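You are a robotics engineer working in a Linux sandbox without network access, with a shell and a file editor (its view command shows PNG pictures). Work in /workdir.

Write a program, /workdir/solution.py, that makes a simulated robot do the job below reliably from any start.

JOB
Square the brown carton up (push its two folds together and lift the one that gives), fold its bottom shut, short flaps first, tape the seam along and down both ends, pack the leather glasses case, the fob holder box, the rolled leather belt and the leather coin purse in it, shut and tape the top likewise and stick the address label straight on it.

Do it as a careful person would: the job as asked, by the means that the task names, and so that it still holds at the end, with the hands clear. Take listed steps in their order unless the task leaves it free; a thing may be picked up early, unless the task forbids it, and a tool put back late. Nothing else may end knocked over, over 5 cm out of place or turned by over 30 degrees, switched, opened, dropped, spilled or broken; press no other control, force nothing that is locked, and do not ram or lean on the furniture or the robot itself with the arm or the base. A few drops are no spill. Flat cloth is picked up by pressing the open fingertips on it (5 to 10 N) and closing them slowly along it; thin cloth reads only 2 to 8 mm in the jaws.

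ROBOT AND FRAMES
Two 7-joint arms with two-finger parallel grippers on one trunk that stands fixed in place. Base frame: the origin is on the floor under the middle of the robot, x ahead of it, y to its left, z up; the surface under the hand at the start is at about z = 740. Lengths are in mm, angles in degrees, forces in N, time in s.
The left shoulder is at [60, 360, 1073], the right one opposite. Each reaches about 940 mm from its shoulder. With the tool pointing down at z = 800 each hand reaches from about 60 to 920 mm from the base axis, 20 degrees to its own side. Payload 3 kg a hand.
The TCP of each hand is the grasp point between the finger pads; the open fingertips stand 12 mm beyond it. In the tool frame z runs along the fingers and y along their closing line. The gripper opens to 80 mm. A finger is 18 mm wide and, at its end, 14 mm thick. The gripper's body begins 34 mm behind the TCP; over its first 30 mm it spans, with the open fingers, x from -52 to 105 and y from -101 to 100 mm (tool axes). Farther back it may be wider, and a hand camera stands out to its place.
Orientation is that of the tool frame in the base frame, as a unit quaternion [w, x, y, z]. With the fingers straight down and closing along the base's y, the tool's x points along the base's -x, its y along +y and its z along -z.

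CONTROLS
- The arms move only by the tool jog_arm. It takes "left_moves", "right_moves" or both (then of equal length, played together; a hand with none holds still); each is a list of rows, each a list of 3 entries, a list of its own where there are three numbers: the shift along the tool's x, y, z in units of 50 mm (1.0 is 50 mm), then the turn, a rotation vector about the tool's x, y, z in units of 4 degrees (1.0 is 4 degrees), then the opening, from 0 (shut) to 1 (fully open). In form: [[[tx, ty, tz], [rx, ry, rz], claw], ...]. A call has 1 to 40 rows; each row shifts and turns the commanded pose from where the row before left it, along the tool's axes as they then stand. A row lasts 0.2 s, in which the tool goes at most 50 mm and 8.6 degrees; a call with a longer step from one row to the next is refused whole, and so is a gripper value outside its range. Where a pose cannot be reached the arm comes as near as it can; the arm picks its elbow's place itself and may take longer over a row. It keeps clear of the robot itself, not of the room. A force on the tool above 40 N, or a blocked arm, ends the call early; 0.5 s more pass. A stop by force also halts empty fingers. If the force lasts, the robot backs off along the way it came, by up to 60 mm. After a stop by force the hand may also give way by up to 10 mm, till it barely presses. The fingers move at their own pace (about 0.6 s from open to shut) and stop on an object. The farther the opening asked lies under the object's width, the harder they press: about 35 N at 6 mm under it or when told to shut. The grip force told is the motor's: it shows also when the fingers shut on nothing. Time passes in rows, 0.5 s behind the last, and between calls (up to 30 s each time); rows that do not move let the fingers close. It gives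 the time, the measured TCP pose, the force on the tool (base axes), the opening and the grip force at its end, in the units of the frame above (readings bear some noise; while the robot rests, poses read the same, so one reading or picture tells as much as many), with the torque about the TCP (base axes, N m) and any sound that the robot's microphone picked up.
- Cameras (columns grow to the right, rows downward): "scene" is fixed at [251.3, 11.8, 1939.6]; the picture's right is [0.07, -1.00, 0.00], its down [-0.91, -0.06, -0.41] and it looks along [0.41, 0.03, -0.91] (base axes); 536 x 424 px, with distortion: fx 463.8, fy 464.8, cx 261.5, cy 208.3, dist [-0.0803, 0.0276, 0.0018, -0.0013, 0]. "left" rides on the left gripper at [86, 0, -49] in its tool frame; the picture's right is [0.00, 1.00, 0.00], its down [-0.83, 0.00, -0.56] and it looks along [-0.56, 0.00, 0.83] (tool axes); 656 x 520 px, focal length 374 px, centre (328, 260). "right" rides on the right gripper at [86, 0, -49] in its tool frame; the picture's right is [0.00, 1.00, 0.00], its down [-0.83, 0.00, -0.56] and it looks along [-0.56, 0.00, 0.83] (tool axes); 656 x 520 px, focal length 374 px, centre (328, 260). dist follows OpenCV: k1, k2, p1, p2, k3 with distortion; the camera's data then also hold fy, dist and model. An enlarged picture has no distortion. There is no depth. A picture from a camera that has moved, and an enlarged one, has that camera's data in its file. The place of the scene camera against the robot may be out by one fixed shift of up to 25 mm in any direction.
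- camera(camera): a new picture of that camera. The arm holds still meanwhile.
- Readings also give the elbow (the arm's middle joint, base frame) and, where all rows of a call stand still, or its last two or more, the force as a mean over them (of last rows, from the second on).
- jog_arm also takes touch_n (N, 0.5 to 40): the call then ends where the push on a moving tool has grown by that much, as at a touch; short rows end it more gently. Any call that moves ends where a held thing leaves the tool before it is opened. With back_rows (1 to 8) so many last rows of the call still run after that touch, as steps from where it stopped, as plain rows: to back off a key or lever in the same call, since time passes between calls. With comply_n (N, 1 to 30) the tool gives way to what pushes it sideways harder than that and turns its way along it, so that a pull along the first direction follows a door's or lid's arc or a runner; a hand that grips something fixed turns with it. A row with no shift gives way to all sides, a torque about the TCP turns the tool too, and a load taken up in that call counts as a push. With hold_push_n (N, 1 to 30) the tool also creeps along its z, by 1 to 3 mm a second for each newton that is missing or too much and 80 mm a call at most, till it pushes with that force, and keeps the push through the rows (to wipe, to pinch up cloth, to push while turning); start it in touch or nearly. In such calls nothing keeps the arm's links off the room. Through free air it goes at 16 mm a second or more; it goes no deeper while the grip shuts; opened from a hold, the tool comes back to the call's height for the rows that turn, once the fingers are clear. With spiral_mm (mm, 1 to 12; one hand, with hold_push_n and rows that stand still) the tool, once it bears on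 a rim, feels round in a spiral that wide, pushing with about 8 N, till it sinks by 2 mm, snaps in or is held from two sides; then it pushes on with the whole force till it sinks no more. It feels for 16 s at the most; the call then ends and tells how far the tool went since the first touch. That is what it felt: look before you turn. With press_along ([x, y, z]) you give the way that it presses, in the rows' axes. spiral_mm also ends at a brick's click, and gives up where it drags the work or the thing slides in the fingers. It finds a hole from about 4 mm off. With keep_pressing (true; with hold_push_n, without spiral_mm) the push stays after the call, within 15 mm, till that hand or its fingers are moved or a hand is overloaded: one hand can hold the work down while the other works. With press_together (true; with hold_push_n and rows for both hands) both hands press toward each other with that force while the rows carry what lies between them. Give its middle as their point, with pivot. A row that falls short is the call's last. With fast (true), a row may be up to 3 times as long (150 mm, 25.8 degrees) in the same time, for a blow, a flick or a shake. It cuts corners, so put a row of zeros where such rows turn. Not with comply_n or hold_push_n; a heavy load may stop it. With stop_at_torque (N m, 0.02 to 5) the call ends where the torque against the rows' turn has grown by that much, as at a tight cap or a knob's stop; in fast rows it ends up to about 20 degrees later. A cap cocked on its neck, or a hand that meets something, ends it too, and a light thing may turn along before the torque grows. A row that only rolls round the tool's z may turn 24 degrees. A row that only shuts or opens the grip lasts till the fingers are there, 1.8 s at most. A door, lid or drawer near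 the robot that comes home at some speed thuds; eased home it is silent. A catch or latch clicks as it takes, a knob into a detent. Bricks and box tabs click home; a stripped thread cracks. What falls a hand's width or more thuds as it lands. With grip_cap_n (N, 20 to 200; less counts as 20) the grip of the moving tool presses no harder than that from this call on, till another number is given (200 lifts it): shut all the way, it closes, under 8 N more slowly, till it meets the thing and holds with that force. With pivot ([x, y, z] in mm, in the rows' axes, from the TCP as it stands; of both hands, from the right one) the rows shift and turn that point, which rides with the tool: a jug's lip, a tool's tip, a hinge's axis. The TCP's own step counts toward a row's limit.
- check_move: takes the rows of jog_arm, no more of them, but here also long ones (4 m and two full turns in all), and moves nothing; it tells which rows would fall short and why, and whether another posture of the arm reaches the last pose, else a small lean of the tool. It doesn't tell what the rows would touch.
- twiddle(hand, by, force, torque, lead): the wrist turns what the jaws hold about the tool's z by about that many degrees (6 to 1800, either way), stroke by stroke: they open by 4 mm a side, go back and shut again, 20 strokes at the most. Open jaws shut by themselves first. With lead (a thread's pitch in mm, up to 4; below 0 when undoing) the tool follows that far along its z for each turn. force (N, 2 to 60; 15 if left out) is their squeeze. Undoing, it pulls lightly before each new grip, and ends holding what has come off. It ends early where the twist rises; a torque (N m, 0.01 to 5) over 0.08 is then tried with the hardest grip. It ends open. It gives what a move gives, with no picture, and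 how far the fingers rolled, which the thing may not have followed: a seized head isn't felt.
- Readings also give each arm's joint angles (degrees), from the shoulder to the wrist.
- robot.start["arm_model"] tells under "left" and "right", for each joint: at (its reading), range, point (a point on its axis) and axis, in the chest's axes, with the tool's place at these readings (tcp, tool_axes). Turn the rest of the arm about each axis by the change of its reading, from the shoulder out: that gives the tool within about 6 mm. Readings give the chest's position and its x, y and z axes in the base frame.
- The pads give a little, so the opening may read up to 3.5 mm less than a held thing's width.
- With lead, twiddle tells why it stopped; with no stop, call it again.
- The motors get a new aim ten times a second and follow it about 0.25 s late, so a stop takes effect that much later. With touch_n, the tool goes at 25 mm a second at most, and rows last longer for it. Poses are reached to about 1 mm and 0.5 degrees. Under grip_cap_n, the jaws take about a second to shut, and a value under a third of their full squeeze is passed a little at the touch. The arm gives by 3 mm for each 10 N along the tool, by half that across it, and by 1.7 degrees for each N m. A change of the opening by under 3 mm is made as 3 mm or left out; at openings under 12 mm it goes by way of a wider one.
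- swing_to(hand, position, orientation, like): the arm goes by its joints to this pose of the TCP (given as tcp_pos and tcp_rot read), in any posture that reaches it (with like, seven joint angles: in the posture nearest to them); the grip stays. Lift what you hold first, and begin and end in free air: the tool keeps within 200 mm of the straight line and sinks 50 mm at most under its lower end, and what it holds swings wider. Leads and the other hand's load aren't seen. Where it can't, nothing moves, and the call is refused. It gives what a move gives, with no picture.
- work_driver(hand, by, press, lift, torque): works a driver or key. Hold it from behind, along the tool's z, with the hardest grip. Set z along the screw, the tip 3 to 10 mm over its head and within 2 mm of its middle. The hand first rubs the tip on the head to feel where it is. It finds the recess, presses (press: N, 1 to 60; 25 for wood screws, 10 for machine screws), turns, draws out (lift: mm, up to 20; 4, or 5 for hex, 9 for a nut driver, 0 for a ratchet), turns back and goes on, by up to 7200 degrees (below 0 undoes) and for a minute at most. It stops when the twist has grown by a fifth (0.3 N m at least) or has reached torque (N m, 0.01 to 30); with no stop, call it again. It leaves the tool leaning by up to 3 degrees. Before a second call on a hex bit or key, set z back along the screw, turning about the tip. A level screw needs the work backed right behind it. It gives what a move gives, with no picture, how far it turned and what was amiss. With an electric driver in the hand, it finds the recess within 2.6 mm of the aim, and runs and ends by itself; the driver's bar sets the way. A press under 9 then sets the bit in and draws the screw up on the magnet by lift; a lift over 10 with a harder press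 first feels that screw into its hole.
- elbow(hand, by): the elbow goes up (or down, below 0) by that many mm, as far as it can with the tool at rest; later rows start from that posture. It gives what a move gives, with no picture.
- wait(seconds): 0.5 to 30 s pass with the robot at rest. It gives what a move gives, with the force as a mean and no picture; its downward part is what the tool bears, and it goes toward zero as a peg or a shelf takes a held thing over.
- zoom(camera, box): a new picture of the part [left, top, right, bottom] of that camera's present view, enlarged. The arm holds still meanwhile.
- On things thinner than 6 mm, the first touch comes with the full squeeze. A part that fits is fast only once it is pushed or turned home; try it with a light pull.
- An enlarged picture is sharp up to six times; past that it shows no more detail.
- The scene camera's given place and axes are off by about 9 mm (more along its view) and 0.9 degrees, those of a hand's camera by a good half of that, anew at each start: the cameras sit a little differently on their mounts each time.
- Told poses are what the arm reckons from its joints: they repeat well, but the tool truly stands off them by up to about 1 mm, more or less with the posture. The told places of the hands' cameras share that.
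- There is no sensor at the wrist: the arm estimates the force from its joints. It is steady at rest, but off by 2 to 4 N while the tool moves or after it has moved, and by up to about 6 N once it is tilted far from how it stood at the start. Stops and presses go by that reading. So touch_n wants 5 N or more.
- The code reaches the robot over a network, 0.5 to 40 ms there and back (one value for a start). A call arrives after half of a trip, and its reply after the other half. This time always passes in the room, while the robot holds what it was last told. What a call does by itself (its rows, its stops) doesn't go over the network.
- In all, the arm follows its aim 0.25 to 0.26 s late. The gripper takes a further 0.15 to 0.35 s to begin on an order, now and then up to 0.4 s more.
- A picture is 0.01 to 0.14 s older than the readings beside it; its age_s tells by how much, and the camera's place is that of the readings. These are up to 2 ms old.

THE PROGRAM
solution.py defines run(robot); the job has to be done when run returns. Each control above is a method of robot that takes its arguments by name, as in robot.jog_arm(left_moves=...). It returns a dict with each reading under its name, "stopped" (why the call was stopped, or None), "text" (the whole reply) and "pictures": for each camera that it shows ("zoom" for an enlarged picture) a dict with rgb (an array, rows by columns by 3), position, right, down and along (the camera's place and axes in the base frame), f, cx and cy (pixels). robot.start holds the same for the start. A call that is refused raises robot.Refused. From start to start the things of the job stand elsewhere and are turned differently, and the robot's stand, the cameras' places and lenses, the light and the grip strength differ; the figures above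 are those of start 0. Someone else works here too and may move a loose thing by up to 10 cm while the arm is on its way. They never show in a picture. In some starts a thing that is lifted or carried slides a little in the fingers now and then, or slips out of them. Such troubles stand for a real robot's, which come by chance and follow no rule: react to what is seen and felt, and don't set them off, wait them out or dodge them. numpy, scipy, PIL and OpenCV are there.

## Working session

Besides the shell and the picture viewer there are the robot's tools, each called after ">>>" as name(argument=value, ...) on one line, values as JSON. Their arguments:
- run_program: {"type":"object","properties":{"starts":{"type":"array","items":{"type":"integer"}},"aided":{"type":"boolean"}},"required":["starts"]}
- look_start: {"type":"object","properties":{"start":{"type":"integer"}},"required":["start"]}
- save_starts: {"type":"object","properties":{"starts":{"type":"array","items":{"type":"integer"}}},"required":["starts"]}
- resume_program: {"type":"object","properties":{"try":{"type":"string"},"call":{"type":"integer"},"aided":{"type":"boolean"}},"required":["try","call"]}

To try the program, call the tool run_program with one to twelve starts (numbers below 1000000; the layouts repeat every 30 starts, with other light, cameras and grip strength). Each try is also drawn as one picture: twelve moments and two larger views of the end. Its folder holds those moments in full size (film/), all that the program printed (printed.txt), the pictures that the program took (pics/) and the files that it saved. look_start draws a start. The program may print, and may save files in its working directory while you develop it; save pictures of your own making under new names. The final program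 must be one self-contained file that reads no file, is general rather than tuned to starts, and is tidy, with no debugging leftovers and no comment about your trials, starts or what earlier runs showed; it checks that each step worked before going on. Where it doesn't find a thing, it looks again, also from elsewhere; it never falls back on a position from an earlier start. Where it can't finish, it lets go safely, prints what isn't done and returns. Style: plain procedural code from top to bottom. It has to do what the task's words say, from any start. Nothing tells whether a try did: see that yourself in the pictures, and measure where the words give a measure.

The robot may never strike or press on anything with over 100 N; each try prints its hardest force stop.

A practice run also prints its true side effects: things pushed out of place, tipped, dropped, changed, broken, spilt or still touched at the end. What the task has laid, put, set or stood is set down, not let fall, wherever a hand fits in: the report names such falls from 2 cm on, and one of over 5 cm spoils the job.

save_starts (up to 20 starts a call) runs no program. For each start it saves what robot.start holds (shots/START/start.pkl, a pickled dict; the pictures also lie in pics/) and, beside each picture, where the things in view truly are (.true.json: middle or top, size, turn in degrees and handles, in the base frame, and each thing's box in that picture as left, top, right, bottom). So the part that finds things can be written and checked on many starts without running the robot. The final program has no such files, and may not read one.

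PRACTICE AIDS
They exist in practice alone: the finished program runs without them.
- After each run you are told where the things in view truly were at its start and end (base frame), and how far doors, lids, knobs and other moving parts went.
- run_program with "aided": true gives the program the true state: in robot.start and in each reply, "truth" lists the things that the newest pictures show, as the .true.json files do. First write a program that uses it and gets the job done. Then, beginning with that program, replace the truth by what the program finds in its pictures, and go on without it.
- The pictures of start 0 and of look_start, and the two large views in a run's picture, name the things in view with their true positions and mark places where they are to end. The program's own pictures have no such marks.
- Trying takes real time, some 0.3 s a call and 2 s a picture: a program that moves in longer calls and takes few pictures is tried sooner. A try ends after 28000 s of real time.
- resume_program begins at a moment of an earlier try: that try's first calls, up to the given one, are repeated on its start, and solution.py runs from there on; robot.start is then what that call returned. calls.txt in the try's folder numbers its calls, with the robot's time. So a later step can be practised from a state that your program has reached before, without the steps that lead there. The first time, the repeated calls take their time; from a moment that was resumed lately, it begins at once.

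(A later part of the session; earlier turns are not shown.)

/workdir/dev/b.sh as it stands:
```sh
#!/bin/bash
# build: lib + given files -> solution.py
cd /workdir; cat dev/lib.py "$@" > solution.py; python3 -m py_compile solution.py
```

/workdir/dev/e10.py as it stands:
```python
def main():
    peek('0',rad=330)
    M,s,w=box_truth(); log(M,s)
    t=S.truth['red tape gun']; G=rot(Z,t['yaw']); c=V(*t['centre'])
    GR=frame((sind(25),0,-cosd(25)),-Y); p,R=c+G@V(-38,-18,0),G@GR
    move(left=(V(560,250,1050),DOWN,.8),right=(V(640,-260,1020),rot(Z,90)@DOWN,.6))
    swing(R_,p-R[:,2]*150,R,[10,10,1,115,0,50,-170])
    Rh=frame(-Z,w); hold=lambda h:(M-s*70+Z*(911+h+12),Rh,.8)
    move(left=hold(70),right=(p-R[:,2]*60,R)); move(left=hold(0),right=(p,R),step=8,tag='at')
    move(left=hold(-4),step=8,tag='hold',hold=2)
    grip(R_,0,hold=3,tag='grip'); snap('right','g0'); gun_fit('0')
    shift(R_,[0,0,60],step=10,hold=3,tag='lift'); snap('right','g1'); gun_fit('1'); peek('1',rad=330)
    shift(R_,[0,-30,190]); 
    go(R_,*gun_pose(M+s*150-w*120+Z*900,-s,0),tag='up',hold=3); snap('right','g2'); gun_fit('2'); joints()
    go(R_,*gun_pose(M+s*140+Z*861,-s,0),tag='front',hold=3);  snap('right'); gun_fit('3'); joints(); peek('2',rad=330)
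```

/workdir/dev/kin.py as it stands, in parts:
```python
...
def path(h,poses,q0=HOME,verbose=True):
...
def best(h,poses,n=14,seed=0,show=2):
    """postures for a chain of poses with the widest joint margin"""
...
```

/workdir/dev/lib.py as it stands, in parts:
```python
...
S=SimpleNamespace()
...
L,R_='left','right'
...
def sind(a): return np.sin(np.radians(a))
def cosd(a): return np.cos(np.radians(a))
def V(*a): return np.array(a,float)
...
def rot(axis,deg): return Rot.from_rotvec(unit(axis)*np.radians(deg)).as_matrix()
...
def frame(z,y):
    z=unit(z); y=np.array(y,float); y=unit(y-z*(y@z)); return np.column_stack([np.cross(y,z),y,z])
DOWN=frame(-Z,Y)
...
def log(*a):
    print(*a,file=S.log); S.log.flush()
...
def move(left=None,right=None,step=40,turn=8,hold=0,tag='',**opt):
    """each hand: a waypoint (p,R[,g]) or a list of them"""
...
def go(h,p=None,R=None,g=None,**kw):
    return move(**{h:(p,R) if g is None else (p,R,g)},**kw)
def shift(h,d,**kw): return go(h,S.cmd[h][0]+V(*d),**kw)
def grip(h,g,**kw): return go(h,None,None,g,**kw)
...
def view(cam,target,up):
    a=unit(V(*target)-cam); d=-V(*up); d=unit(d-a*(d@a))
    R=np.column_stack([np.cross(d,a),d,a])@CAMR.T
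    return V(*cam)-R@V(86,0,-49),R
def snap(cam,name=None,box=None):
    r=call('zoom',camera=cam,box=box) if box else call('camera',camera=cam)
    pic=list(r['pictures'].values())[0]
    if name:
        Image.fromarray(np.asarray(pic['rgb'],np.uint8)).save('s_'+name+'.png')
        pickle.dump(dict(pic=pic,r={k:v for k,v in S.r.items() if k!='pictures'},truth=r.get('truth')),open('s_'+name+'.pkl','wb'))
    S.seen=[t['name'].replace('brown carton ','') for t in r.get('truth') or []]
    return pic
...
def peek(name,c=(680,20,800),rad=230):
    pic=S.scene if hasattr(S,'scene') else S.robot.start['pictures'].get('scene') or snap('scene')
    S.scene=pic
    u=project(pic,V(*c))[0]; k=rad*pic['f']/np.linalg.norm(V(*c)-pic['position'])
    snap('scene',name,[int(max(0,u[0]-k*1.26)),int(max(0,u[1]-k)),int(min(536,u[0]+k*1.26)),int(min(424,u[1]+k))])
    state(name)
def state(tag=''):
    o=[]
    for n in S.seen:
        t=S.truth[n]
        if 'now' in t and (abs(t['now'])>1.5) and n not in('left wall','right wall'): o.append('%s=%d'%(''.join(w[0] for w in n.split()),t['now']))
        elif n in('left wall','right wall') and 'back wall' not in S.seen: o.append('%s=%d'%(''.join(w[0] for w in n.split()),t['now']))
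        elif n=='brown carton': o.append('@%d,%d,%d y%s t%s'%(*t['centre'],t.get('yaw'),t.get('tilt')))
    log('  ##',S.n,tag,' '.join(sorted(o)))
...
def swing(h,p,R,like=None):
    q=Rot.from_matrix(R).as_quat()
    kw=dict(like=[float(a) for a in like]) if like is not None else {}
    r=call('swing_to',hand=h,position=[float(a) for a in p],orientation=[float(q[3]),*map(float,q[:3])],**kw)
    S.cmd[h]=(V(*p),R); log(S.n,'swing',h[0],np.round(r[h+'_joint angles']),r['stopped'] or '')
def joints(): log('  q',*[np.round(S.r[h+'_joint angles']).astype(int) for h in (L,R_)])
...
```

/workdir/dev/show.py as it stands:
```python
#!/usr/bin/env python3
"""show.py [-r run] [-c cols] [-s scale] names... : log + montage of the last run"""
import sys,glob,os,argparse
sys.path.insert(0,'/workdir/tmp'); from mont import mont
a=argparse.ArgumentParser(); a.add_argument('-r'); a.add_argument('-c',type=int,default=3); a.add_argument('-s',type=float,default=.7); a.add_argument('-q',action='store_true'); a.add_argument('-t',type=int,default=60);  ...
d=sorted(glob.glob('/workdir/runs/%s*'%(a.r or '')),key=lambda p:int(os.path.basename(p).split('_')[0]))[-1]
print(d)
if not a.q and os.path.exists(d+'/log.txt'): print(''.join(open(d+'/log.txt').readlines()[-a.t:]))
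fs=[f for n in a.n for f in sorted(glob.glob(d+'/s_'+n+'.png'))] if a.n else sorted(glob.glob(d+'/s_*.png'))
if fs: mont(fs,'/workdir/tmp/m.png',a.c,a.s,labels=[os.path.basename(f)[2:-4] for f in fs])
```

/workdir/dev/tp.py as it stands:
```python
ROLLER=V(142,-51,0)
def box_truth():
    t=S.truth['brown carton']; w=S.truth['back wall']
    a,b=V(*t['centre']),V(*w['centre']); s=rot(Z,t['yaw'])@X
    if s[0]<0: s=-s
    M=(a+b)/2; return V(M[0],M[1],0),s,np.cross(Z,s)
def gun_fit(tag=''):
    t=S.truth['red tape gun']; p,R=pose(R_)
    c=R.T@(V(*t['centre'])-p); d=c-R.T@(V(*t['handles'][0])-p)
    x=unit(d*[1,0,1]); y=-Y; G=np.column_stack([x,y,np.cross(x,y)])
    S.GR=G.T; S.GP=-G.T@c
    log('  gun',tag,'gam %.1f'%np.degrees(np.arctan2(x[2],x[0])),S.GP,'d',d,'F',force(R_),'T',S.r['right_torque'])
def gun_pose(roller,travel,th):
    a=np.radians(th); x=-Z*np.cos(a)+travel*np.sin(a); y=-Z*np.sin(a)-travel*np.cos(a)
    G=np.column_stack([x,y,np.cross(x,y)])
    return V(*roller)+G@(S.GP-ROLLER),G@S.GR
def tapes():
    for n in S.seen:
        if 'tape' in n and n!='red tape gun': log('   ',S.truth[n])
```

>>> resume_program(try="035_start27", call=159, aided=true)

```text
start 27: the program ran to its end; ended at 312 s after 18 calls; force stops 0; side effects: carton back bottom is still touched; carton front bottom is still touched; tape gun is still touched; picture: runs/036_start27/film.png
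truly, at the start (base frame, mm): brown carton middle [730.0, 90.0, 742.0], turned -90.0 degrees; leather glasses case middle [825.0, 335.0, 761.0], turned -93.0 degrees; brown carton inside top [688.0, 90.0, 813.0], turned -90.0 degrees; fob holder box middle [730.0, 335.0, 763.0], turned -86.0 degrees; rolled leather belt middle [635.0, 385.0, 760.0], turned 120.0 degrees; leather coin purse middle [638.0, 285.0, 757.0], turned -2.0 degrees; address label middle [774.0, -405.0, 815.0], turned -90.0 degrees; brown carton right bottom flap middle [651.0, -80.0, 744.0], turned to -0.0 degrees (shut 90.0, open 0.0); brown carton back bottom flap middle [647.0, -50.0, 751.0], turned to 0.0 degrees (shut 90.0, open 0.0); red tape gun middle [740.0, -249.0, 769.0], turned 0.0 degrees; brown carton back wall middle [731.0, -50.0, 751.0], turned to 178.0 degrees (shut 90.0, open 0.0); brown carton back top flap middle [814.0, -50.0, 751.0], turned to 0.0 degrees (shut 90.0, open 0.0); brown carton left bottom flap middle [651.0, 120.0, 748.0], turned to 0.0 degrees (shut 90.0, open 0.0); brown carton front bottom flap middle [647.0, 90.0, 742.0], turned to 0.0 degrees (shut 90.0, open 0.0); label feeder middle [800.0, -405.0, 777.0], turned -90.0 degrees; order board middle [730.0, 335.0, 743.0], turned -90.0 degrees
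truly, at the end (base frame, mm): brown carton middle [699.0, 83.0, 859.0], turned 151.0 degrees; leather glasses case middle [825.0, 335.0, 761.0], turned -93.0 degrees; brown carton inside top [664.0, 20.0, 901.0], turned 151.0 degrees; fob holder box middle [730.0, 335.0, 763.0], turned -86.0 degrees; rolled leather belt middle [635.0, 385.0, 760.0], turned 120.0 degrees; leather coin purse middle [638.0, 285.0, 757.0], turned -2.0 degrees; address label middle [774.0, -405.0, 815.0], turned -90.0 degrees; brown carton right bottom flap middle [603.0, 52.0, 903.0], turned to 89.6 degrees (shut 90.0, open 0.0); red tape gun middle [827.0, -72.0, 1003.0], turned 72.0 degrees; brown carton right wall middle [572.0, 70.0, 859.0], turned to 87.5 degrees (shut 90.0, open 0.0); brown carton back bottom flap middle [642.0, -9.0, 909.0], turned to 86.2 degrees (shut 90.0, open 0.0); brown carton front bottom flap middle [682.0, 52.0, 909.0], turned to 86.3 degrees (shut 90.0, open 0.0); brown carton back wall middle [624.0, -40.0, 859.0], turned to 92.5 degrees (shut 90.0, open 0.0); brown carton left bottom flap middle [720.0, -9.0, 903.0], turned to 89.6 degrees (shut 90.0, open 0.0); brown carton front top flap middle [698.0, 82.0, 775.0], turned to 1.8 degrees (shut 90.0, open 0.0); brown carton left wall middle [751.0, -28.0, 859.0], turned to 87.5 degrees (shut 90.0, open 0.0)
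truly, parts that move: brown carton right bottom flap turns from 90 (shut) to 0 (open) degrees: -0 at the start, -0 to 89.6 on the way, 89.6 at the end; brown carton back bottom flap turns from 90 (shut) to 0 (open) degrees: 0 at the start, 0 to 90.3 on the way, 86.2 at the end; brown carton back wall turns from 90 (shut) to 0 (open) degrees: 178 at the start, 92.2 to 178 on the way, 92.5 at the end; brown carton back top flap turns from 90 (shut) to 0 (open) degrees: 0 at the start, 0 to 0 on the way, 0 at the end; brown carton left bottom flap turns from 90 (shut) to 0 (open) degrees: 0 at the start, 0 to 103.4 on the way, 89.6 at the end; brown carton front bottom flap turns from 90 (shut) to 0 (open) degrees: 0 at the start, 0 to 90.3 on the way, 86.3 at the end; brown carton left wall turns from 90 (shut) to 0 (open) degrees: 87.8 at the start, 87.2 to 87.8 on the way, 87.5 at the end; brown carton front top flap turns from 90 (shut) to 0 (open) degrees: 2.8 at the start, -0 to 3.3 on the way, 1.8 at the end
```

```bash
cd /workdir; python3 dev/show.py
```

```text
/workdir/runs/036_start27
  ## 2 0 @698,82,859 y151.0 t90 bbf=52 bw=92 fbf=47 lbf=88 rbf=88
[661.   20.5   0. ] [ 0.9 -0.5 -0. ]
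4 swing r [   5.   16.    1.  135.  -28.    5. -147.] 
6 at l (601 54 927) e(1 -1 4|0) F(2 2 9) o64
6 at r (702 -268 769) e(0 -0 -0|0) F(2 2 2) o48
7 hold l (601 54 924) e(1 -0 5|0) F(0 2 10) o63
8 grip r (702 -268 769) e(0 -0 -0|0) F(2 1 1) o22
  gun 0 gam 24.8 [-37.8 -18.4  -0.2] d [ 84.4 -17.2  39. ] F [1.6 0.7 1.2] T [-0.19, -0.19, -0.1]
10 lift r (702 -268 828) e(-0 0 -0|0) F(1 0 -4) o22
  gun 1 gam 24.7 [-38.5 -17.9  -0.5] d [ 85.4 -17.1  39.2] F [ 1.3  0.3 -3.5] T [0.03, 0.47, 0.15]
  ## 12 1 @699,83,859 y151.0 t90 bbf=85 bw=92 fbf=85 ftf=1 lbf=89 rbf=89
14 up r (763 -173 1080) e(-1 -1 -0|0) F(2 -0 -3) o22
  gun 2 gam 25.6 [-40.  -17.6  -0.8] d [ 84.8 -17.2  40.6] F [ 1.9 -0.4 -3.4] T [0.1, 0.14, 0.29]
  q [ 11  24  20 111 -11  47   7] [ -21   24   34  103   75   38 -112]
16 front r (813 -63 1043) e(-0 0 -0|0) F(4 -1 -4) o22
  gun 3 gam 25.6 [-39.6 -17.   -1.3] d [ 84.8 -16.9  40.7] F [ 3.7 -1.  -4.2] T [0.27, 0.22, 0.46]
  q [ 11  24  20 111 -11  47   7] [  -6   40   32   86   68   26 -105]
  ## 18 2 @699,83,859 y151.0 t90 bbf=86 bw=92 fbf=86 ftf=1 lbf=89 rbf=89
```

View /workdir/tmp/m.png

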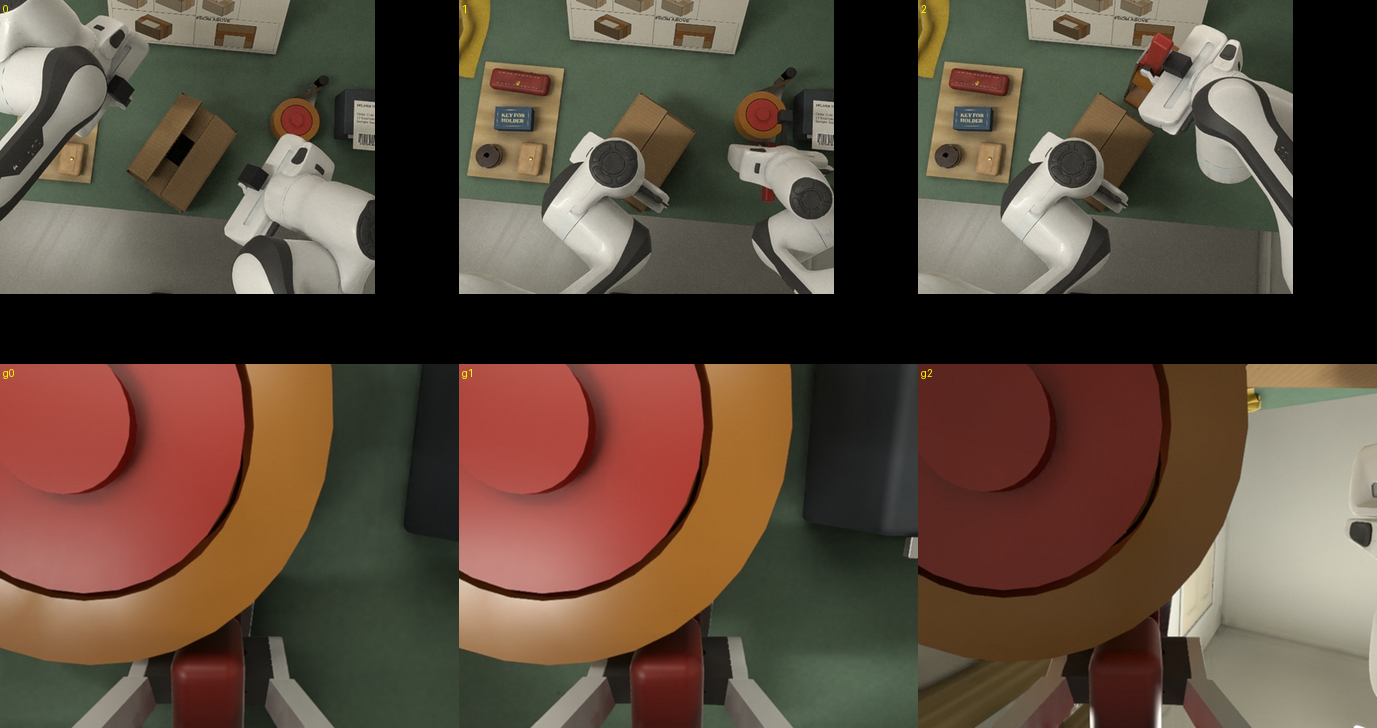

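```bash
cd /workdir; cat > dev/e11.py <<'EOF'
def main():
    peek('0',rad=330); snap('right'); gun_fit()
    M,s,w=box_truth(); T=911
    shift(L,[0,0,-3],tag='l',hold=2)
    def at(a,z,th): return gun_pose(M+s*a+Z*z,-s,th)
    go(R_,*at(100,T-50,0),tag='touch',touch_n=5,step=4)
    a=(S.cmd[R_][0]-at(0,T-50,0)[0])@s; log('a',a)
    snap('right'); gun_fit(); tapes()
    go(R_,*at(110,T-50,0),tag='press',hold=3,step=3)
    go(R_,*at(110,T-5,0),tag='up',hold=2,step=4); snap('left','1l'); tapes()
    move(right=[at(103.5+8*cosd(b),T+8*sind(b),0) for b in (0,30,60,90)],tag='corner',step=3,hold=2); snap('left','2l'); tapes()
    go(R_,*at(60,T+7,-5),tag='top',hold=2,step=4); snap('left','3l'); tapes(); peek('3')
    move(left=[(S.cmd[L][0]+Z*50,None),(S.cmd[L][0]+Z*70+w*200,None)],step=15); peek('4'); tapes()
    go(R_,*at(-20,T+7,-25),tag='top',hold=2,step=4); peek('5'); tapes(); snap('right'); gun_fit()
EOF
dev/b.sh dev/tp.py dev/e11.py
```

```text
(no output)
```

>>> resume_program(try="036_start27", call=177, aided=true)

```text
start 27: the program ran to its end; ended at 341 s after 19 calls; force stops 0; side effects: tape gun is still touched; picture: runs/037_start27/film.png
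truly, at the start (base frame, mm): brown carton middle [730.0, 90.0, 742.0], turned -90.0 degrees; leather glasses case middle [825.0, 335.0, 761.0], turned -93.0 degrees; brown carton inside top [688.0, 90.0, 813.0], turned -90.0 degrees; fob holder box middle [730.0, 335.0, 763.0], turned -86.0 degrees; rolled leather belt middle [635.0, 385.0, 760.0], turned 120.0 degrees; leather coin purse middle [638.0, 285.0, 757.0], turned -2.0 degrees; address label middle [774.0, -405.0, 815.0], turned -90.0 degrees; brown carton right bottom flap middle [651.0, -80.0, 744.0], turned to -0.0 degrees (shut 90.0, open 0.0); brown carton back bottom flap middle [647.0, -50.0, 751.0], turned to 0.0 degrees (shut 90.0, open 0.0); red tape gun middle [740.0, -249.0, 769.0], turned 0.0 degrees; brown carton back wall middle [731.0, -50.0, 751.0], turned to 178.0 degrees (shut 90.0, open 0.0); brown carton back top flap middle [814.0, -50.0, 751.0], turned to 0.0 degrees (shut 90.0, open 0.0); brown carton left bottom flap middle [651.0, 120.0, 748.0], turned to 0.0 degrees (shut 90.0, open 0.0); brown carton front bottom flap middle [647.0, 90.0, 742.0], turned to 0.0 degrees (shut 90.0, open 0.0); label feeder middle [800.0, -405.0, 777.0], turned -90.0 degrees; order board middle [730.0, 335.0, 743.0], turned -90.0 degrees
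truly, at the end (base frame, mm): brown carton middle [693.0, 86.0, 859.0], turned 152.0 degrees; leather glasses case middle [825.0, 335.0, 761.0], turned -93.0 degrees; brown carton inside top [659.0, 23.0, 901.0], turned 152.0 degrees; fob holder box middle [730.0, 335.0, 763.0], turned -86.0 degrees; rolled leather belt middle [635.0, 385.0, 760.0], turned 120.0 degrees; address label middle [774.0, -405.0, 815.0], turned -90.0 degrees; red tape gun middle [631.0, 39.0, 1072.0], turned -30.0 degrees; brown carton front bottom flap middle [676.0, 55.0, 908.0], turned to 88.9 degrees (shut 90.0, open 0.0); brown carton right bottom flap middle [601.0, 54.0, 903.0], turned to 89.6 degrees (shut 90.0, open 0.0); brown carton back bottom flap middle [641.0, -9.0, 908.0], turned to 89.0 degrees (shut 90.0, open 0.0); brown carton left bottom flap middle [717.0, -8.0, 903.0], turned to 89.6 degrees (shut 90.0, open 0.0); brown carton right wall middle [569.0, 71.0, 859.0], turned to 89.6 degrees (shut 90.0, open 0.0); brown carton back wall middle [624.0, -40.0, 859.0], turned to 90.4 degrees (shut 90.0, open 0.0); order board middle [730.0, 335.0, 743.0], turned -90.0 degrees; brown carton left wall middle [748.0, -26.0, 859.0], turned to 89.6 degrees (shut 90.0, open 0.0); brown carton right top flap middle [570.0, 71.0, 779.0], turned to 1.2 degrees (shut 90.0, open 0.0)
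truly, parts that move: brown carton right bottom flap turns from 90 (shut) to 0 (open) degrees: -0 at the start, -0 to 89.6 on the way, 89.6 at the end; brown carton back bottom flap turns from 90 (shut) to 0 (open) degrees: 0 at the start, 0 to 89.3 on the way, 89 at the end; brown carton back wall turns from 90 (shut) to 0 (open) degrees: 178 at the start, 90.4 to 178 on the way, 90.4 at the end; brown carton back top flap turns from 90 (shut) to 0 (open) degrees: 0 at the start, 0 to 1 on the way, 0.7 at the end; brown carton left bottom flap turns from 90 (shut) to 0 (open) degrees: 0 at the start, 0 to 89.6 on the way, 89.6 at the end; brown carton front bottom flap turns from 90 (shut) to 0 (open) degrees: 0 at the start, 0 to 89.2 on the way, 88.9 at the end; brown carton left wall turns from 90 (shut) to 0 (open) degrees: 87.6 at the start, 87.5 to 89.6 on the way, 89.6 at the end; brown carton right wall turns from 90 (shut) to 0 (open) degrees: 87.6 at the start, 87.5 to 89.6 on the way, 89.6 at the end
```

```bash
cd /workdir; python3 dev/show.py -s .6 -c 4
```

```text
/workdir/runs/037_start27
  ## 2 0 @699,83,859 y151.0 t90 bbf=86 bw=92 fbf=86 lbf=89 rbf=89
  gun  gam 25.6 [-39.6 -16.9  -1.3] d [ 84.8 -16.9  40.7] F [ 3.6 -0.9 -4.1] T [0.25, 0.22, 0.47]
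4 l l (601 54 921) e(0 -0 1|0) F(1 3 12) o63
5 touch r (790 -50 1043) e(10 -8 0|1) F(4 -4 -3) o22
    ! stopped in row 10 (right hand): the force on the tool changed by as much as was asked; the commanded pose now  ['heard: rip']
a 112.65537269043534
  gun  gam 25.3 [-39.3 -17.6  -0.8] d [ 84.4 -18.1  39.9] F [ 3.7 -3.8 -2.7] T [0.01, -0.05, 0.38]
7 press r (788 -48 1043) e(1 -1 1|0) F(7 -6 -3) o22
8 up r (789 -48 1089) e(1 -0 2|0) F(5 -3 -1) o22
    !  ['heard: rip, rip']
10 corner r (783 -45 1102) e(2 -1 2|0) F(5 -1 0) o22
12 top r (729 -13 1106) e(-0 2 4|2) F(1 -1 5) o23
    !  ['heard: rip, rip']
  ## 14 3 @693,85,859 y152.0 t90 bbf=88 bw=90 fbf=88 lbf=89 rbf=89
  ## 16 4 @693,85,859 y152.0 t90 bbf=88 bw=90 fbf=88 lbf=89 rbf=89
17 top r (604 55 1103) e(0 1 6|1) F(2 -1 5) o22
    !  ['heard: rip, rip, rip, rip']
  ## 18 5 @693,86,859 y152.0 t90 bbf=89 bw=90 fbf=88 lbf=89 rbf=89
  gun  gam 25.3 [-41.  -16.4  -1.1] d [ 84.2 -17.6  39.7] F [ 1.8 -0.7  5.1] T [-0.14, -0.02, 0.36]
```

View /workdir/tmp/m.png

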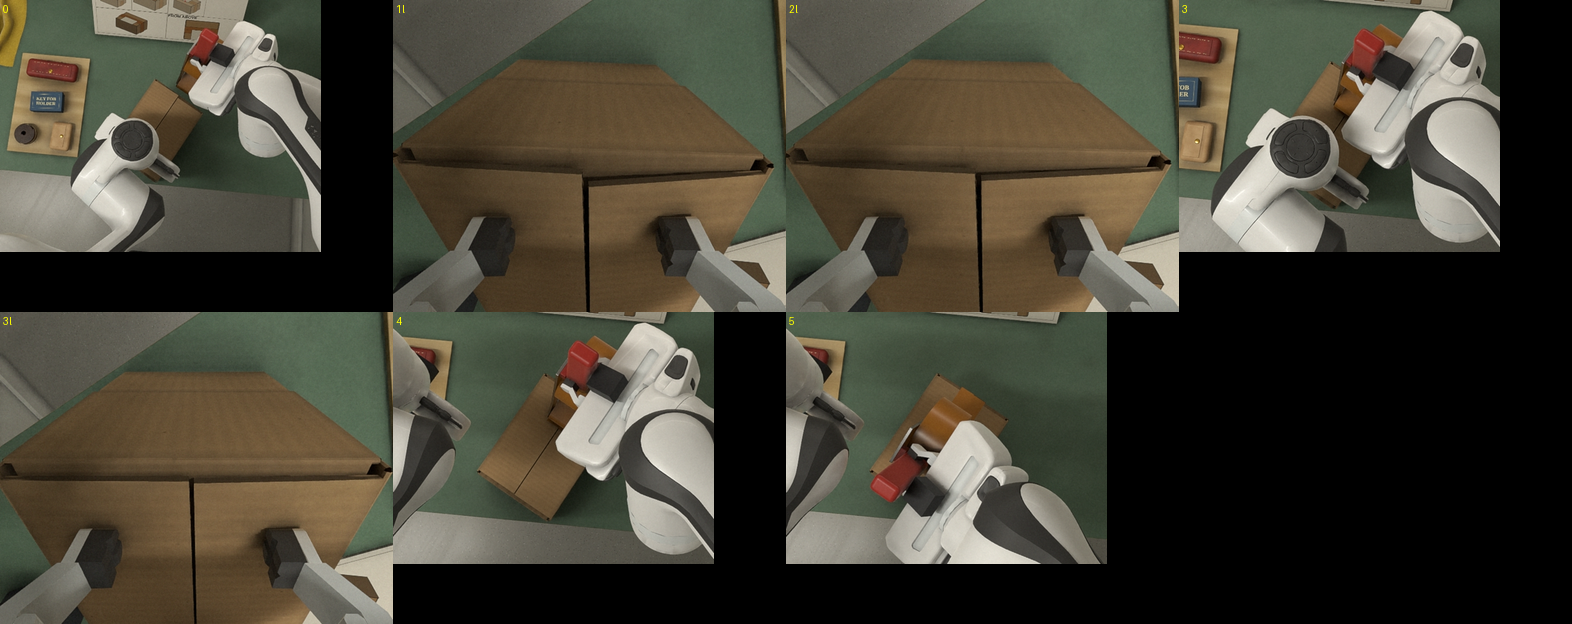

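```bash
cd /workdir
cat > dev/e12.py <<'EOF'
def main():
    peek('0',rad=330); snap('right'); gun_fit()
    M,s,w=box_truth(); T=911
    def at(a,z,th): return gun_pose(M+s*a+Z*z,-s,th)
    R=frame(-Z*cosd(30)-w*sind(30),s); P=lambda h:(M+w*50+s*30+Z*(T+h+4.5)-R@V(0,0,12),R,1)
    move(left=[P(60),P(10)]); move(left=P(-5),step=4,tag='l',hold=2)
    go(R_,*at(-100,T+7,-35),tag='top',hold=2,step=5); joints()
    S.strict=False
    move(right=[at(-103.5-8*sind(b),T+8*cosd(b),-35-b/9) for b in (0,30,60,90)],tag='corner',step=3,hold=2); joints()
    for z in (20,40,55):
        go(R_,*at(-111.5,T-z,-45),tag='down',hold=2,step=4); joints()
    peek('1')
    for th in (-38,-30,-22):
        go(R_,*at(-113,T-55,th),tag='tw%d'%th,hold=2,step=4,turn=2); joints()
    peek('2')
    go(R_,*at(-150,T-55,-22),tag='off',hold=2,step=4); peek('3')
    go(R_,*at(-170,T+30,-22),tag='off',hold=2,step=8); peek('4')
EOF
dev/b.sh dev/tp.py dev/e12.py
```

```text
(no output)
```

>>> resume_program(try="037_start27", call=196, aided=true)

```text
start 27: the program ran to its end; ended at 375 s after 19 calls; force stops 0; side effects: carton front bottom is still touched; tape gun is still touched; picture: runs/038_start27/film.png
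truly, at the start (base frame, mm): brown carton middle [730.0, 90.0, 742.0], turned -90.0 degrees; leather glasses case middle [825.0, 335.0, 761.0], turned -93.0 degrees; brown carton inside top [688.0, 90.0, 813.0], turned -90.0 degrees; fob holder box middle [730.0, 335.0, 763.0], turned -86.0 degrees; rolled leather belt middle [635.0, 385.0, 760.0], turned 120.0 degrees; leather coin purse middle [638.0, 285.0, 757.0], turned -2.0 degrees; address label middle [774.0, -405.0, 815.0], turned -90.0 degrees; brown carton right bottom flap middle [651.0, -80.0, 744.0], turned to -0.0 degrees (shut 90.0, open 0.0); brown carton back bottom flap middle [647.0, -50.0, 751.0], turned to 0.0 degrees (shut 90.0, open 0.0); red tape gun middle [740.0, -249.0, 769.0], turned 0.0 degrees; brown carton back wall middle [731.0, -50.0, 751.0], turned to 178.0 degrees (shut 90.0, open 0.0); brown carton back top flap middle [814.0, -50.0, 751.0], turned to 0.0 degrees (shut 90.0, open 0.0); brown carton left bottom flap middle [651.0, 120.0, 748.0], turned to 0.0 degrees (shut 90.0, open 0.0); brown carton front bottom flap middle [647.0, 90.0, 742.0], turned to 0.0 degrees (shut 90.0, open 0.0); label feeder middle [800.0, -405.0, 777.0], turned -90.0 degrees; order board middle [730.0, 335.0, 743.0], turned -90.0 degrees
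truly, at the end (base frame, mm): brown carton middle [702.0, 84.0, 859.0], turned 158.0 degrees; leather glasses case middle [825.0, 335.0, 761.0], turned -93.0 degrees; brown carton inside top [676.0, 17.0, 901.0], turned 158.0 degrees; fob holder box middle [730.0, 335.0, 763.0], turned -86.0 degrees; rolled leather belt middle [635.0, 385.0, 760.0], turned 120.0 degrees; leather coin purse middle [638.0, 285.0, 757.0], turned -2.0 degrees; address label middle [774.0, -405.0, 815.0], turned -90.0 degrees; brown carton front bottom flap middle [689.0, 51.0, 908.0], turned to 88.9 degrees (shut 90.0, open 0.0); red tape gun middle [505.0, 105.0, 1089.0], turned -29.0 degrees; brown carton left bottom flap middle [737.0, -7.0, 903.0], turned to 89.6 degrees (shut 90.0, open 0.0); brown carton back bottom flap middle [662.0, -16.0, 908.0], turned to 89.0 degrees (shut 90.0, open 0.0); brown carton right bottom flap middle [614.0, 41.0, 903.0], turned to 89.6 degrees (shut 90.0, open 0.0); brown carton left wall middle [770.0, -20.0, 859.0], turned to 89.6 degrees (shut 90.0, open 0.0); brown carton back wall middle [649.0, -49.0, 859.0], turned to 90.4 degrees (shut 90.0, open 0.0); brown carton right wall middle [581.0, 54.0, 859.0], turned to 89.6 degrees (shut 90.0, open 0.0); brown carton right top flap middle [582.0, 54.0, 779.0], turned to 1.2 degrees (shut 90.0, open 0.0)
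truly, parts that move: brown carton right bottom flap turns from 90 (shut) to 0 (open) degrees: -0 at the start, -0 to 89.6 on the way, 89.6 at the end; brown carton back bottom flap turns from 90 (shut) to 0 (open) degrees: 0 at the start, 0 to 89.3 on the way, 89 at the end; brown carton back wall turns from 90 (shut) to 0 (open) degrees: 178 at the start, 90.4 to 178 on the way, 90.4 at the end; brown carton back top flap turns from 90 (shut) to 0 (open) degrees: 0 at the start, 0 to 0 on the way, 0 at the end; brown carton left bottom flap turns from 90 (shut) to 0 (open) degrees: 0 at the start, 0 to 89.6 on the way, 89.6 at the end; brown carton front bottom flap turns from 90 (shut) to 0 (open) degrees: 0 at the start, 0 to 89.2 on the way, 88.9 at the end; brown carton right wall turns from 90 (shut) to 0 (open) degrees: 87.5 at the start, 87.5 to 89.6 on the way, 89.6 at the end; brown carton right top flap turns from 90 (shut) to 0 (open) degrees: 1.2 at the start, 1.2 to 1.2 on the way, 1.2 at the end
```

```bash
cd /workdir; python3 dev/show.py -s .8 -c 3
```

```text
/workdir/runs/038_start27
  ## 2 0 @693,86,859 y152.0 t90 bbf=89 bw=90 fbf=88 lbf=89 rbf=89
  gun  gam 25.3 [-40.9 -16.5  -1. ] d [ 84.2 -17.5  39.7] F [ 1.8 -0.7  5.3] T [-0.15, -0.03, 0.37]
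5 l l (711 58 924) e(-0 -0 3|0) F(0 1 8) o80
6 top r (504 107 1088) e(1 -0 0|1) F(2 -0 7) o22
    !  ['heard: rip, rip, rip, rip']
  q [  -8   49   37   80    3   63 -100] [ 114   14  -68  118  164   15 -191]
7 corner r (468 126 1063) e(-0 1 -1|1) F(1 1 -0) o22
  q [  -8   49   37   80    3   63 -100] [ 134   45  -85  124  160   23 -164]
8 down r (468 125 1043) e(-0 -0 -2|1) F(-0 1 -0) o22
    !  ['heard: rip']
  q [  -8   49   37   80    3   63 -100] [ 133   50  -84  125  161   26 -160]
9 down r (468 125 1023) e(0 -0 -2|1) F(-2 1 -2) o22
  q [  -8   49   37   80    3   63 -100] [ 132   54  -82  126  164   28 -159]
10 down r (468 125 1008) e(-0 -0 -2|1) F(-1 1 -3) o22
  q [  -8   49   37   80    3   63 -100] [ 132   61  -82  126  164   30 -152]
  ## 11 1 @694,86,859 y152.0 t90 bbf=89 bw=90 fbf=88 lbf=89 rbf=89
12 tw-38 r (483 117 1020) e(-1 -0 -2|1) F(-4 -1 -3) o22
    !  ['heard: snap']
  q [  -8   49   37   80    3   63 -100] [ 130   54  -82  126  157   31 -147]
13 tw-30 r (503 106 1031) e(-2 0 -1|1) F(-4 1 0) o22
  q [  -8   49   37   79    3   63 -100] [ 126   47  -82  126  149   34 -142]
14 tw-22 r (526 94 1038) e(-1 -0 -1|1) F(-2 1 2) o22
  q [  -8   49   37   80    3   63 -100] [ 121   41  -81  125  142   37 -135]
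  ## 15 2 @703,84,859 y159.0 t90 bbf=89 bw=90 fbf=88 lbf=89 rbf=89
16 off r (495 111 1037) e(1 -1 -2|0) F(3 -2 -3) o22
  ## 17 3 @702,84,859 y158.0 t90 bbf=89 bw=90 fbf=88 lbf=89 rbf=89
18 off r (478 121 1121) e(1 -0 -2|0) F(2 0 -4) o22
  ## 19 4 @702,84,859 y158.0 t90 bbf=89 bw=90 fbf=88 lbf=89 rbf=89
```

View /workdir/tmp/m.png

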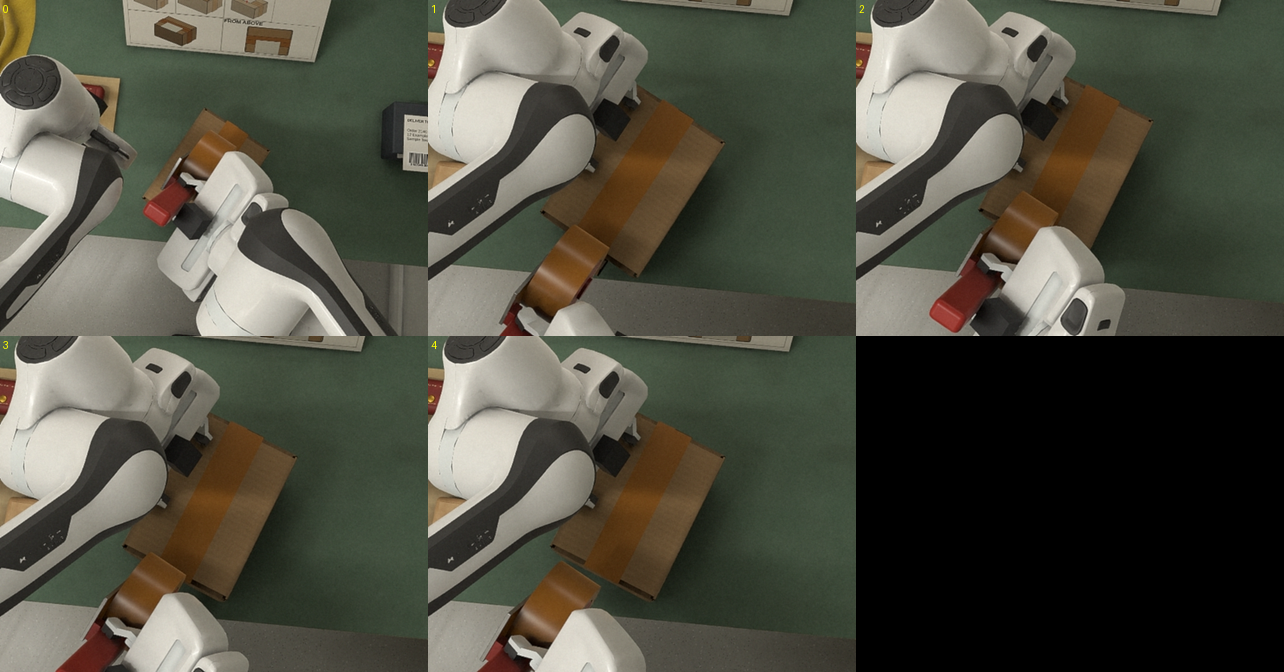

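```bash
cd /workdir
cat > dev/e13.py <<'EOF'
def main():
    peek('0',rad=330); snap('right'); gun_fit()
    M,s,w=box_truth(); T=911
    def at(a,z,th): return gun_pose(M+s*a+Z*z,-s,th)
    move(left=[(S.cmd[L][0]+Z*60,None),(V(600,350,1000),DOWN)],step=25)
    go(R_,*gun_pose(V(700,-200,900),-X,0),tag='back'); joints()
    c=V(740,-250,769); p,R=c+S.GP,S.GR
    go(R_,p+Z*200,R); joints(); go(R_,p+Z*15,R); go(R_,p,R,step=5,hold=2,tag='dn'); grip(R_,.6,hold=2); go(R_,p-R[:,2]*120); 
    swing(R_,V(640,-260,1050),rot(Z,150)@DOWN,[10,10,1,115,0,50,-140])
    go(R_,*view(M+s*230+Z*1000,M+s*100+Z*880,-s),1); snap('right','far'); 
    move(right=(V(600,-300,1050),rot(Z,90)@DOWN))
    go(L,*view(M-s*230+Z*1000,M-s*100+Z*880,s),1); snap('left','near'); 
    go(L,V(560,350,1050),DOWN); peek('1',rad=330)
EOF
dev/b.sh dev/tp.py dev/e13.py
```

```text
(no output)
```

>>> resume_program(try="038_start27", call=215, aided=true)

```text
start 27: the program ran to its end; ended at 396 s after 13 calls; force stops 0; side effects: none; picture: runs/039_start27/film.png
truly, at the start (base frame, mm): brown carton middle [730.0, 90.0, 742.0], turned -90.0 degrees; leather glasses case middle [825.0, 335.0, 761.0], turned -93.0 degrees; brown carton inside top [688.0, 90.0, 813.0], turned -90.0 degrees; fob holder box middle [730.0, 335.0, 763.0], turned -86.0 degrees; rolled leather belt middle [635.0, 385.0, 760.0], turned 120.0 degrees; leather coin purse middle [638.0, 285.0, 757.0], turned -2.0 degrees; address label middle [774.0, -405.0, 815.0], turned -90.0 degrees; brown carton right bottom flap middle [651.0, -80.0, 744.0], turned to -0.0 degrees (shut 90.0, open 0.0); brown carton back bottom flap middle [647.0, -50.0, 751.0], turned to 0.0 degrees (shut 90.0, open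 0.0); red tape gun middle [740.0, -249.0, 769.0], turned 0.0 degrees; brown carton back wall middle [731.0, -50.0, 751.0], turned to 178.0 degrees (shut 90.0, open 0.0); brown carton back top flap middle [814.0, -50.0, 751.0], turned to 0.0 degrees (shut 90.0, open 0.0); brown carton left bottom flap middle [651.0, 120.0, 748.0], turned to 0.0 degrees (shut 90.0, open 0.0); brown carton front bottom flap middle [647.0, 90.0, 742.0], turned to 0.0 degrees (shut 90.0, open 0.0); label feeder middle [800.0, -405.0, 777.0], turned -90.0 degrees; order board middle [730.0, 335.0, 743.0], turned -90.0 degrees
truly, at the end (base frame, mm): brown carton middle [702.0, 84.0, 859.0], turned 158.0 degrees; leather glasses case middle [825.0, 335.0, 761.0], turned -93.0 degrees; brown carton inside top [676.0, 17.0, 901.0], turned 158.0 degrees; fob holder box middle [730.0, 335.0, 763.0], turned -86.0 degrees; rolled leather belt middle [635.0, 385.0, 760.0], turned 120.0 degrees; leather coin purse middle [638.0, 285.0, 757.0], turned -2.0 degrees; address label middle [774.0, -405.0, 815.0], turned -90.0 degrees; brown carton back bottom flap middle [662.0, -16.0, 908.0], turned to 89.0 degrees (shut 90.0, open 0.0); brown carton back wall middle [649.0, -49.0, 859.0], turned to 90.4 degrees (shut 90.0, open 0.0); brown carton left bottom flap middle [737.0, -7.0, 903.0], turned to 89.6 degrees (shut 90.0, open 0.0); brown carton left wall middle [770.0, -20.0, 859.0], turned to 89.6 degrees (shut 90.0, open 0.0); red tape gun middle [739.0, -250.0, 769.0], turned 0.0 degrees; brown carton front bottom flap middle [689.0, 51.0, 908.0], turned to 88.9 degrees (shut 90.0, open 0.0); brown carton right bottom flap middle [614.0, 42.0, 903.0], turned to 89.6 degrees (shut 90.0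, open 0.0); brown carton back top flap middle [649.0, -49.0, 775.0], turned to 0.7 degrees (shut 90.0, open 0.0); order board middle [730.0, 335.0, 743.0], turned -90.0 degrees
truly, parts that move: brown carton right bottom flap turns from 90 (shut) to 0 (open) degrees: -0 at the start, -0 to 89.6 on the way, 89.6 at the end; brown carton back bottom flap turns from 90 (shut) to 0 (open) degrees: 0 at the start, 0 to 89 on the way, 89 at the end; brown carton back wall turns from 90 (shut) to 0 (open) degrees: 178 at the start, 90.4 to 178 on the way, 90.4 at the end; brown carton back top flap turns from 90 (shut) to 0 (open) degrees: 0 at the start, 0 to 0.7 on the way, 0.7 at the end; brown carton left bottom flap turns from 90 (shut) to 0 (open) degrees: 0 at the start, 0 to 89.6 on the way, 89.6 at the end; brown carton front bottom flap turns from 90 (shut) to 0 (open) degrees: 0 at the start, 0 to 88.9 on the way, 88.9 at the end; brown carton right wall turns from 90 (shut) to 0 (open) degrees: 89.6 at the start, 89.5 to 89.6 on the way, 89.6 at the end; brown carton front top flap turns from 90 (shut) to 0 (open) degrees: 1.3 at the start, 0.7 to 1.4 on the way, 0.7 at the end
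```

```bash
cd /workdir; python3 dev/show.py -s .8 -c 3 1 far near fail
```

```text
/workdir/runs/039_start27
  ## 2 0 @702,84,859 y158.0 t90 bbf=89 bw=90 fbf=88 lbf=89 rbf=89
  gun  gam 25.4 [-41.8 -16.8  -1.2] d [ 85.1 -16.9  40.3] F [ 2.4  0.1 -4.4] T [0.12, 0.18, 0.2]
5 back r (734 -198 1084) e(-0 0 1|0) F(3 -2 -5) o22
  q [-15   4  16 126  -1  51   2] [  42   42  -60   90   95  102 -119]
  q [-15   4  16 126  -1  51   2] [  73   37  -66  119   57   30 -208]
8 dn r (699 -267 769) e(0 -0 2|0) F(1 -1 -4) o22
11 swing r [   8.    8.    2.  112.   -0.   60. -140.] 
12  r (709 -194 1004) e(-147 -138 96|118) F(2 2 0) o80
    !  ['right hand out of reach, approached as far as the arm can: row 8 (row 8: the arm is stretched; short by 14.0 mm and 7.0 degrees)']
{'right': array([ 21.,  64.,  -5.,  27., -11., 122., -92.])}
  ## 13 fail @702,84,859 y158.0 t90 bbf=89 bw=90 fbf=88 lbf=89 rbf=89
```

View /workdir/tmp/m.png

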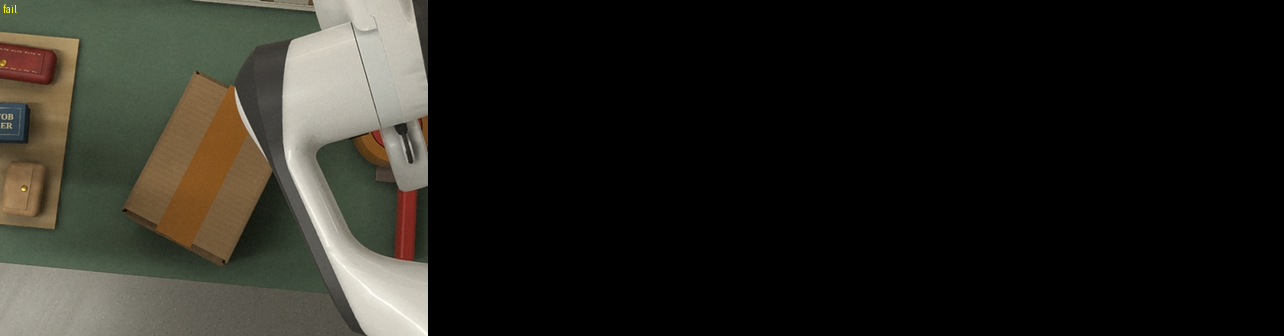

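```bash
cd /workdir; cat > tmp/k3.py <<'EOF'
import sys; sys.path.insert(0,'dev')
from lib import *; from kin import *
def fp(e,M,s,z,roll,lean):
    w=np.cross(Z,s); zt=-e*w
    R=frame(zt,np.cross(zt,-Z))   # camera down
    R=rot(w,roll)@R
    R=rot(s,e*lean)@R
    assert lean==0 or R[2,2]<0
    return M+Z*z+e*w*85,R
for sa,M in ((-22,V(676,17,0)),(-10,V(660,-20,0)),(0,V(650,-20,0))):
  s=rot(Z,sa)@X
  for d in (1,-1):
    print(sa,M,d)
    for h,e in ((L,1),(R_,-1)):
        ps=[fp(e,M,s,852,0,22),fp(e,M,s,930,0,0)]+[fp(e,M,s,930,d*a,0) for a in (60,120,180)]+[fp(e,M,s,800,d*180,22)]
        best(h,ps,n=12)
EOF
time python3 tmp/k3.py
```

```text
-22 [676.  17.   0.] 1
  l err 0 marg 35 [  -3   59   15   74   52   80 -129] -> [ 7 64  1 69 64 85 46] elb [ 372  354 1169]
  l err 0 marg 25 [ -25   72   51   76   18   68 -115] -> [ 0 65 12 69 54 80 48] elb [ 373  438 1123]
  r err 0 marg 46 [   1   36   19  115  110   43 -154] -> [-20  53  43 110 103  28  15] elb [ 307 -329 1284]
  r err 20 marg 0 [ -45   83   74  121   35   -8 -124] -> [-29  62  54 109  96  19  12] elb [ 339 -529 1091]
-22 [676.  17.   0.] -1
  l err 395 marg 0 [ -25   72   51   76   18   68 -115] -> [ -44   99   94   85  -53   65 -209] elb [ 373  438 1123]
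  l err 395 marg 0 [  -3   59   15   74   52   80 -129] -> [ -44   99   94   85  -53   65 -209] elb [ 372  354 1169]
  r err 0 marg 4 [ -34   77   51   98 -114  -21   28] -> [ -32   84   48   93 -115  -22 -156] elb [ 360 -487 1092]
  r err 98 marg 0 [-46  85  62 119 -48  -8 -49] -> [ -49   99   62  110  -79    1 -209] elb [ 334 -537 1062]
-10 [660. -20.   0.] 1
  l err 0 marg 45 [  -3   48   18   94   65   64 -135] -> [ 3 54 11 90 70 66 41] elb [ 349  348 1225]
  l err 0 marg 23 [ -35   71   60   98   17   43 -112] -> [-9 57 27 91 58 58 45] elb [ 357  481 1136]
  r err 0 marg 53 [  -4   37   17  113   90   52 -147] -> [-11  46  25 110  87  47  29] elb [ 313 -354 1279]
  r err 0 marg 27 [ -44   64   64  117   48   20 -131] -> [-26  54  43 111  74  35  31] elb [ 326 -515 1180]
-10 [660. -20.   0.] -1
  l err 307 marg 0 [  -3   48   18   94   65   64 -135] -> [ -50   99   84   98  -57   46 -209] elb [ 349  348 1225]
  l err 307 marg 0 [ -35   71   60   98   17   43 -112] -> [ -50   99   84   98  -57   46 -209] elb [ 357  481 1136]
  r err 198 marg 0 [ -44   64   64  117   48   20 -131] -> [ -62   99   71  113  -68   24 -209] elb [ 326 -515 1180]
  r err 198 marg 0 [ -50   75   68  120   20   13 -112] -> [ -62   99   71  113  -68   24 -209] elb [ 320 -550 1127]
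0 [650. -20.   0.] 1
  l err 0 marg 50 [  -4   42   21  106   78   54 -141] -> [ -4  49  20 102  78  53  35] elb [ 329  350 1257]
  l err 0 marg 31 [ -35   61   57  109   43   31 -127] -> [-16  54  35 103  67  44  38] elb [ 344  472 1188]
  r err 0 marg 52 [  -5   40   17  108   77   59 -142] -> [ -4  47  16 104  78  58  34] elb [ 325 -359 1264]
  r err 0 marg 44 [ -30   51   46  109   56   42 -135] -> [-17  51  31 105  67  49  37] elb [ 333 -450 1229]
0 [650. -20.   0.] -1
  l err 239 marg 0 [ -43   75   66  112   13   24 -108] -> [ -55   99   77  107  -63   33 -209] elb [ 340  521 1122]
  l err 239 marg 0 [ -35   61   57  109   43   31 -127] -> [ -55   99   77  107  -63   33 -209] elb [ 344  472 1188]
  r err 255 marg 0 [  -5   40   17  108   77   59 -142] -> [ -61   99   76  110  -62   36 -209] elb [ 325 -359 1264]
  r err 255 marg 0 [ -30   51   46  109   56   42 -135] -> [ -61   99   76  110  -62   36 -209] elb [ 333 -450 1229]
real	0m4.449s
user	0m4.544s
sys	0m0.032s
```

```bash
cd /workdir; cat > dev/e14.py <<'EOF'
def fp(e,M,s,z,roll,lean,gap):
    w=np.cross(Z,s); zt=-e*w
    R=rot(s,e*lean)@rot(w,roll)@frame(zt,np.cross(zt,-Z))
    tip=M+Z*z+e*w*(73.5+gap+9*sind(lean))
    return tip-R@V(0,0,12),R,1
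def main():
    swing(R_,V(640,-260,1050),rot(Z,150)@DOWN,[10,10,1,115,0,50,-140])
    peek('0',rad=330)
    M,s,w=box_truth(); T=911
    go(R_,M+s*130+Z*960,frame(-Z,-w),1); snap('right','far'); 
    move(right=(V(600,-300,1050),rot(Z,90)@DOWN))
    move(left=[(V(560,300,1050),DOWN,1),(M-s*130+Z*960,frame(-Z,w),1)]); snap('left','near'); 
    go(L,V(600,350,1050),DOWN)
    def both(z,roll,lean,gap,M=M,s=s): return dict(left=fp(1,M,s,z,roll,lean,gap),right=fp(-1,M,s,z,roll,lean,gap))
    b=both(950,0,22,70)
    swing(L,*b['left'][:2],[-3,55,15,80,52,75,-130]); swing(R_,*b['right'][:2],[1,36,19,115,105,43,-150])
    move(**both(852,0,22,25),tag='pre'); move(**both(852,0,22,-5),step=4,tag='sq',hold=2); peek('1',rad=330)
    M1=V(670,0,0); s1=rot(Z,-10)@X
    move(**both(930,0,0,-5,M1,s1),step=15,turn=4,tag='up'); peek('2',rad=330)
    for a in (60,120,180): move(**both(930,a,0,-5,M1,s1),turn=6,tag='r%d'%a)
    peek('3',rad=330); joints()
    move(**both(860,180,22,-5,M1,s1),step=15,turn=4,tag='dn'); snap('scene'); state()
    move(**both(800,180,22,-5,M1,s1),step=8,tag='dn',hold=2); peek('4',rad=330)
    move(**both(800,180,22,25,M1,s1),step=6); move(**both(950,180,22,70,M1,s1)); peek('5',rad=330)
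EOF
dev/b.sh dev/tp.py dev/e14.py
```

```text
(no output)
```

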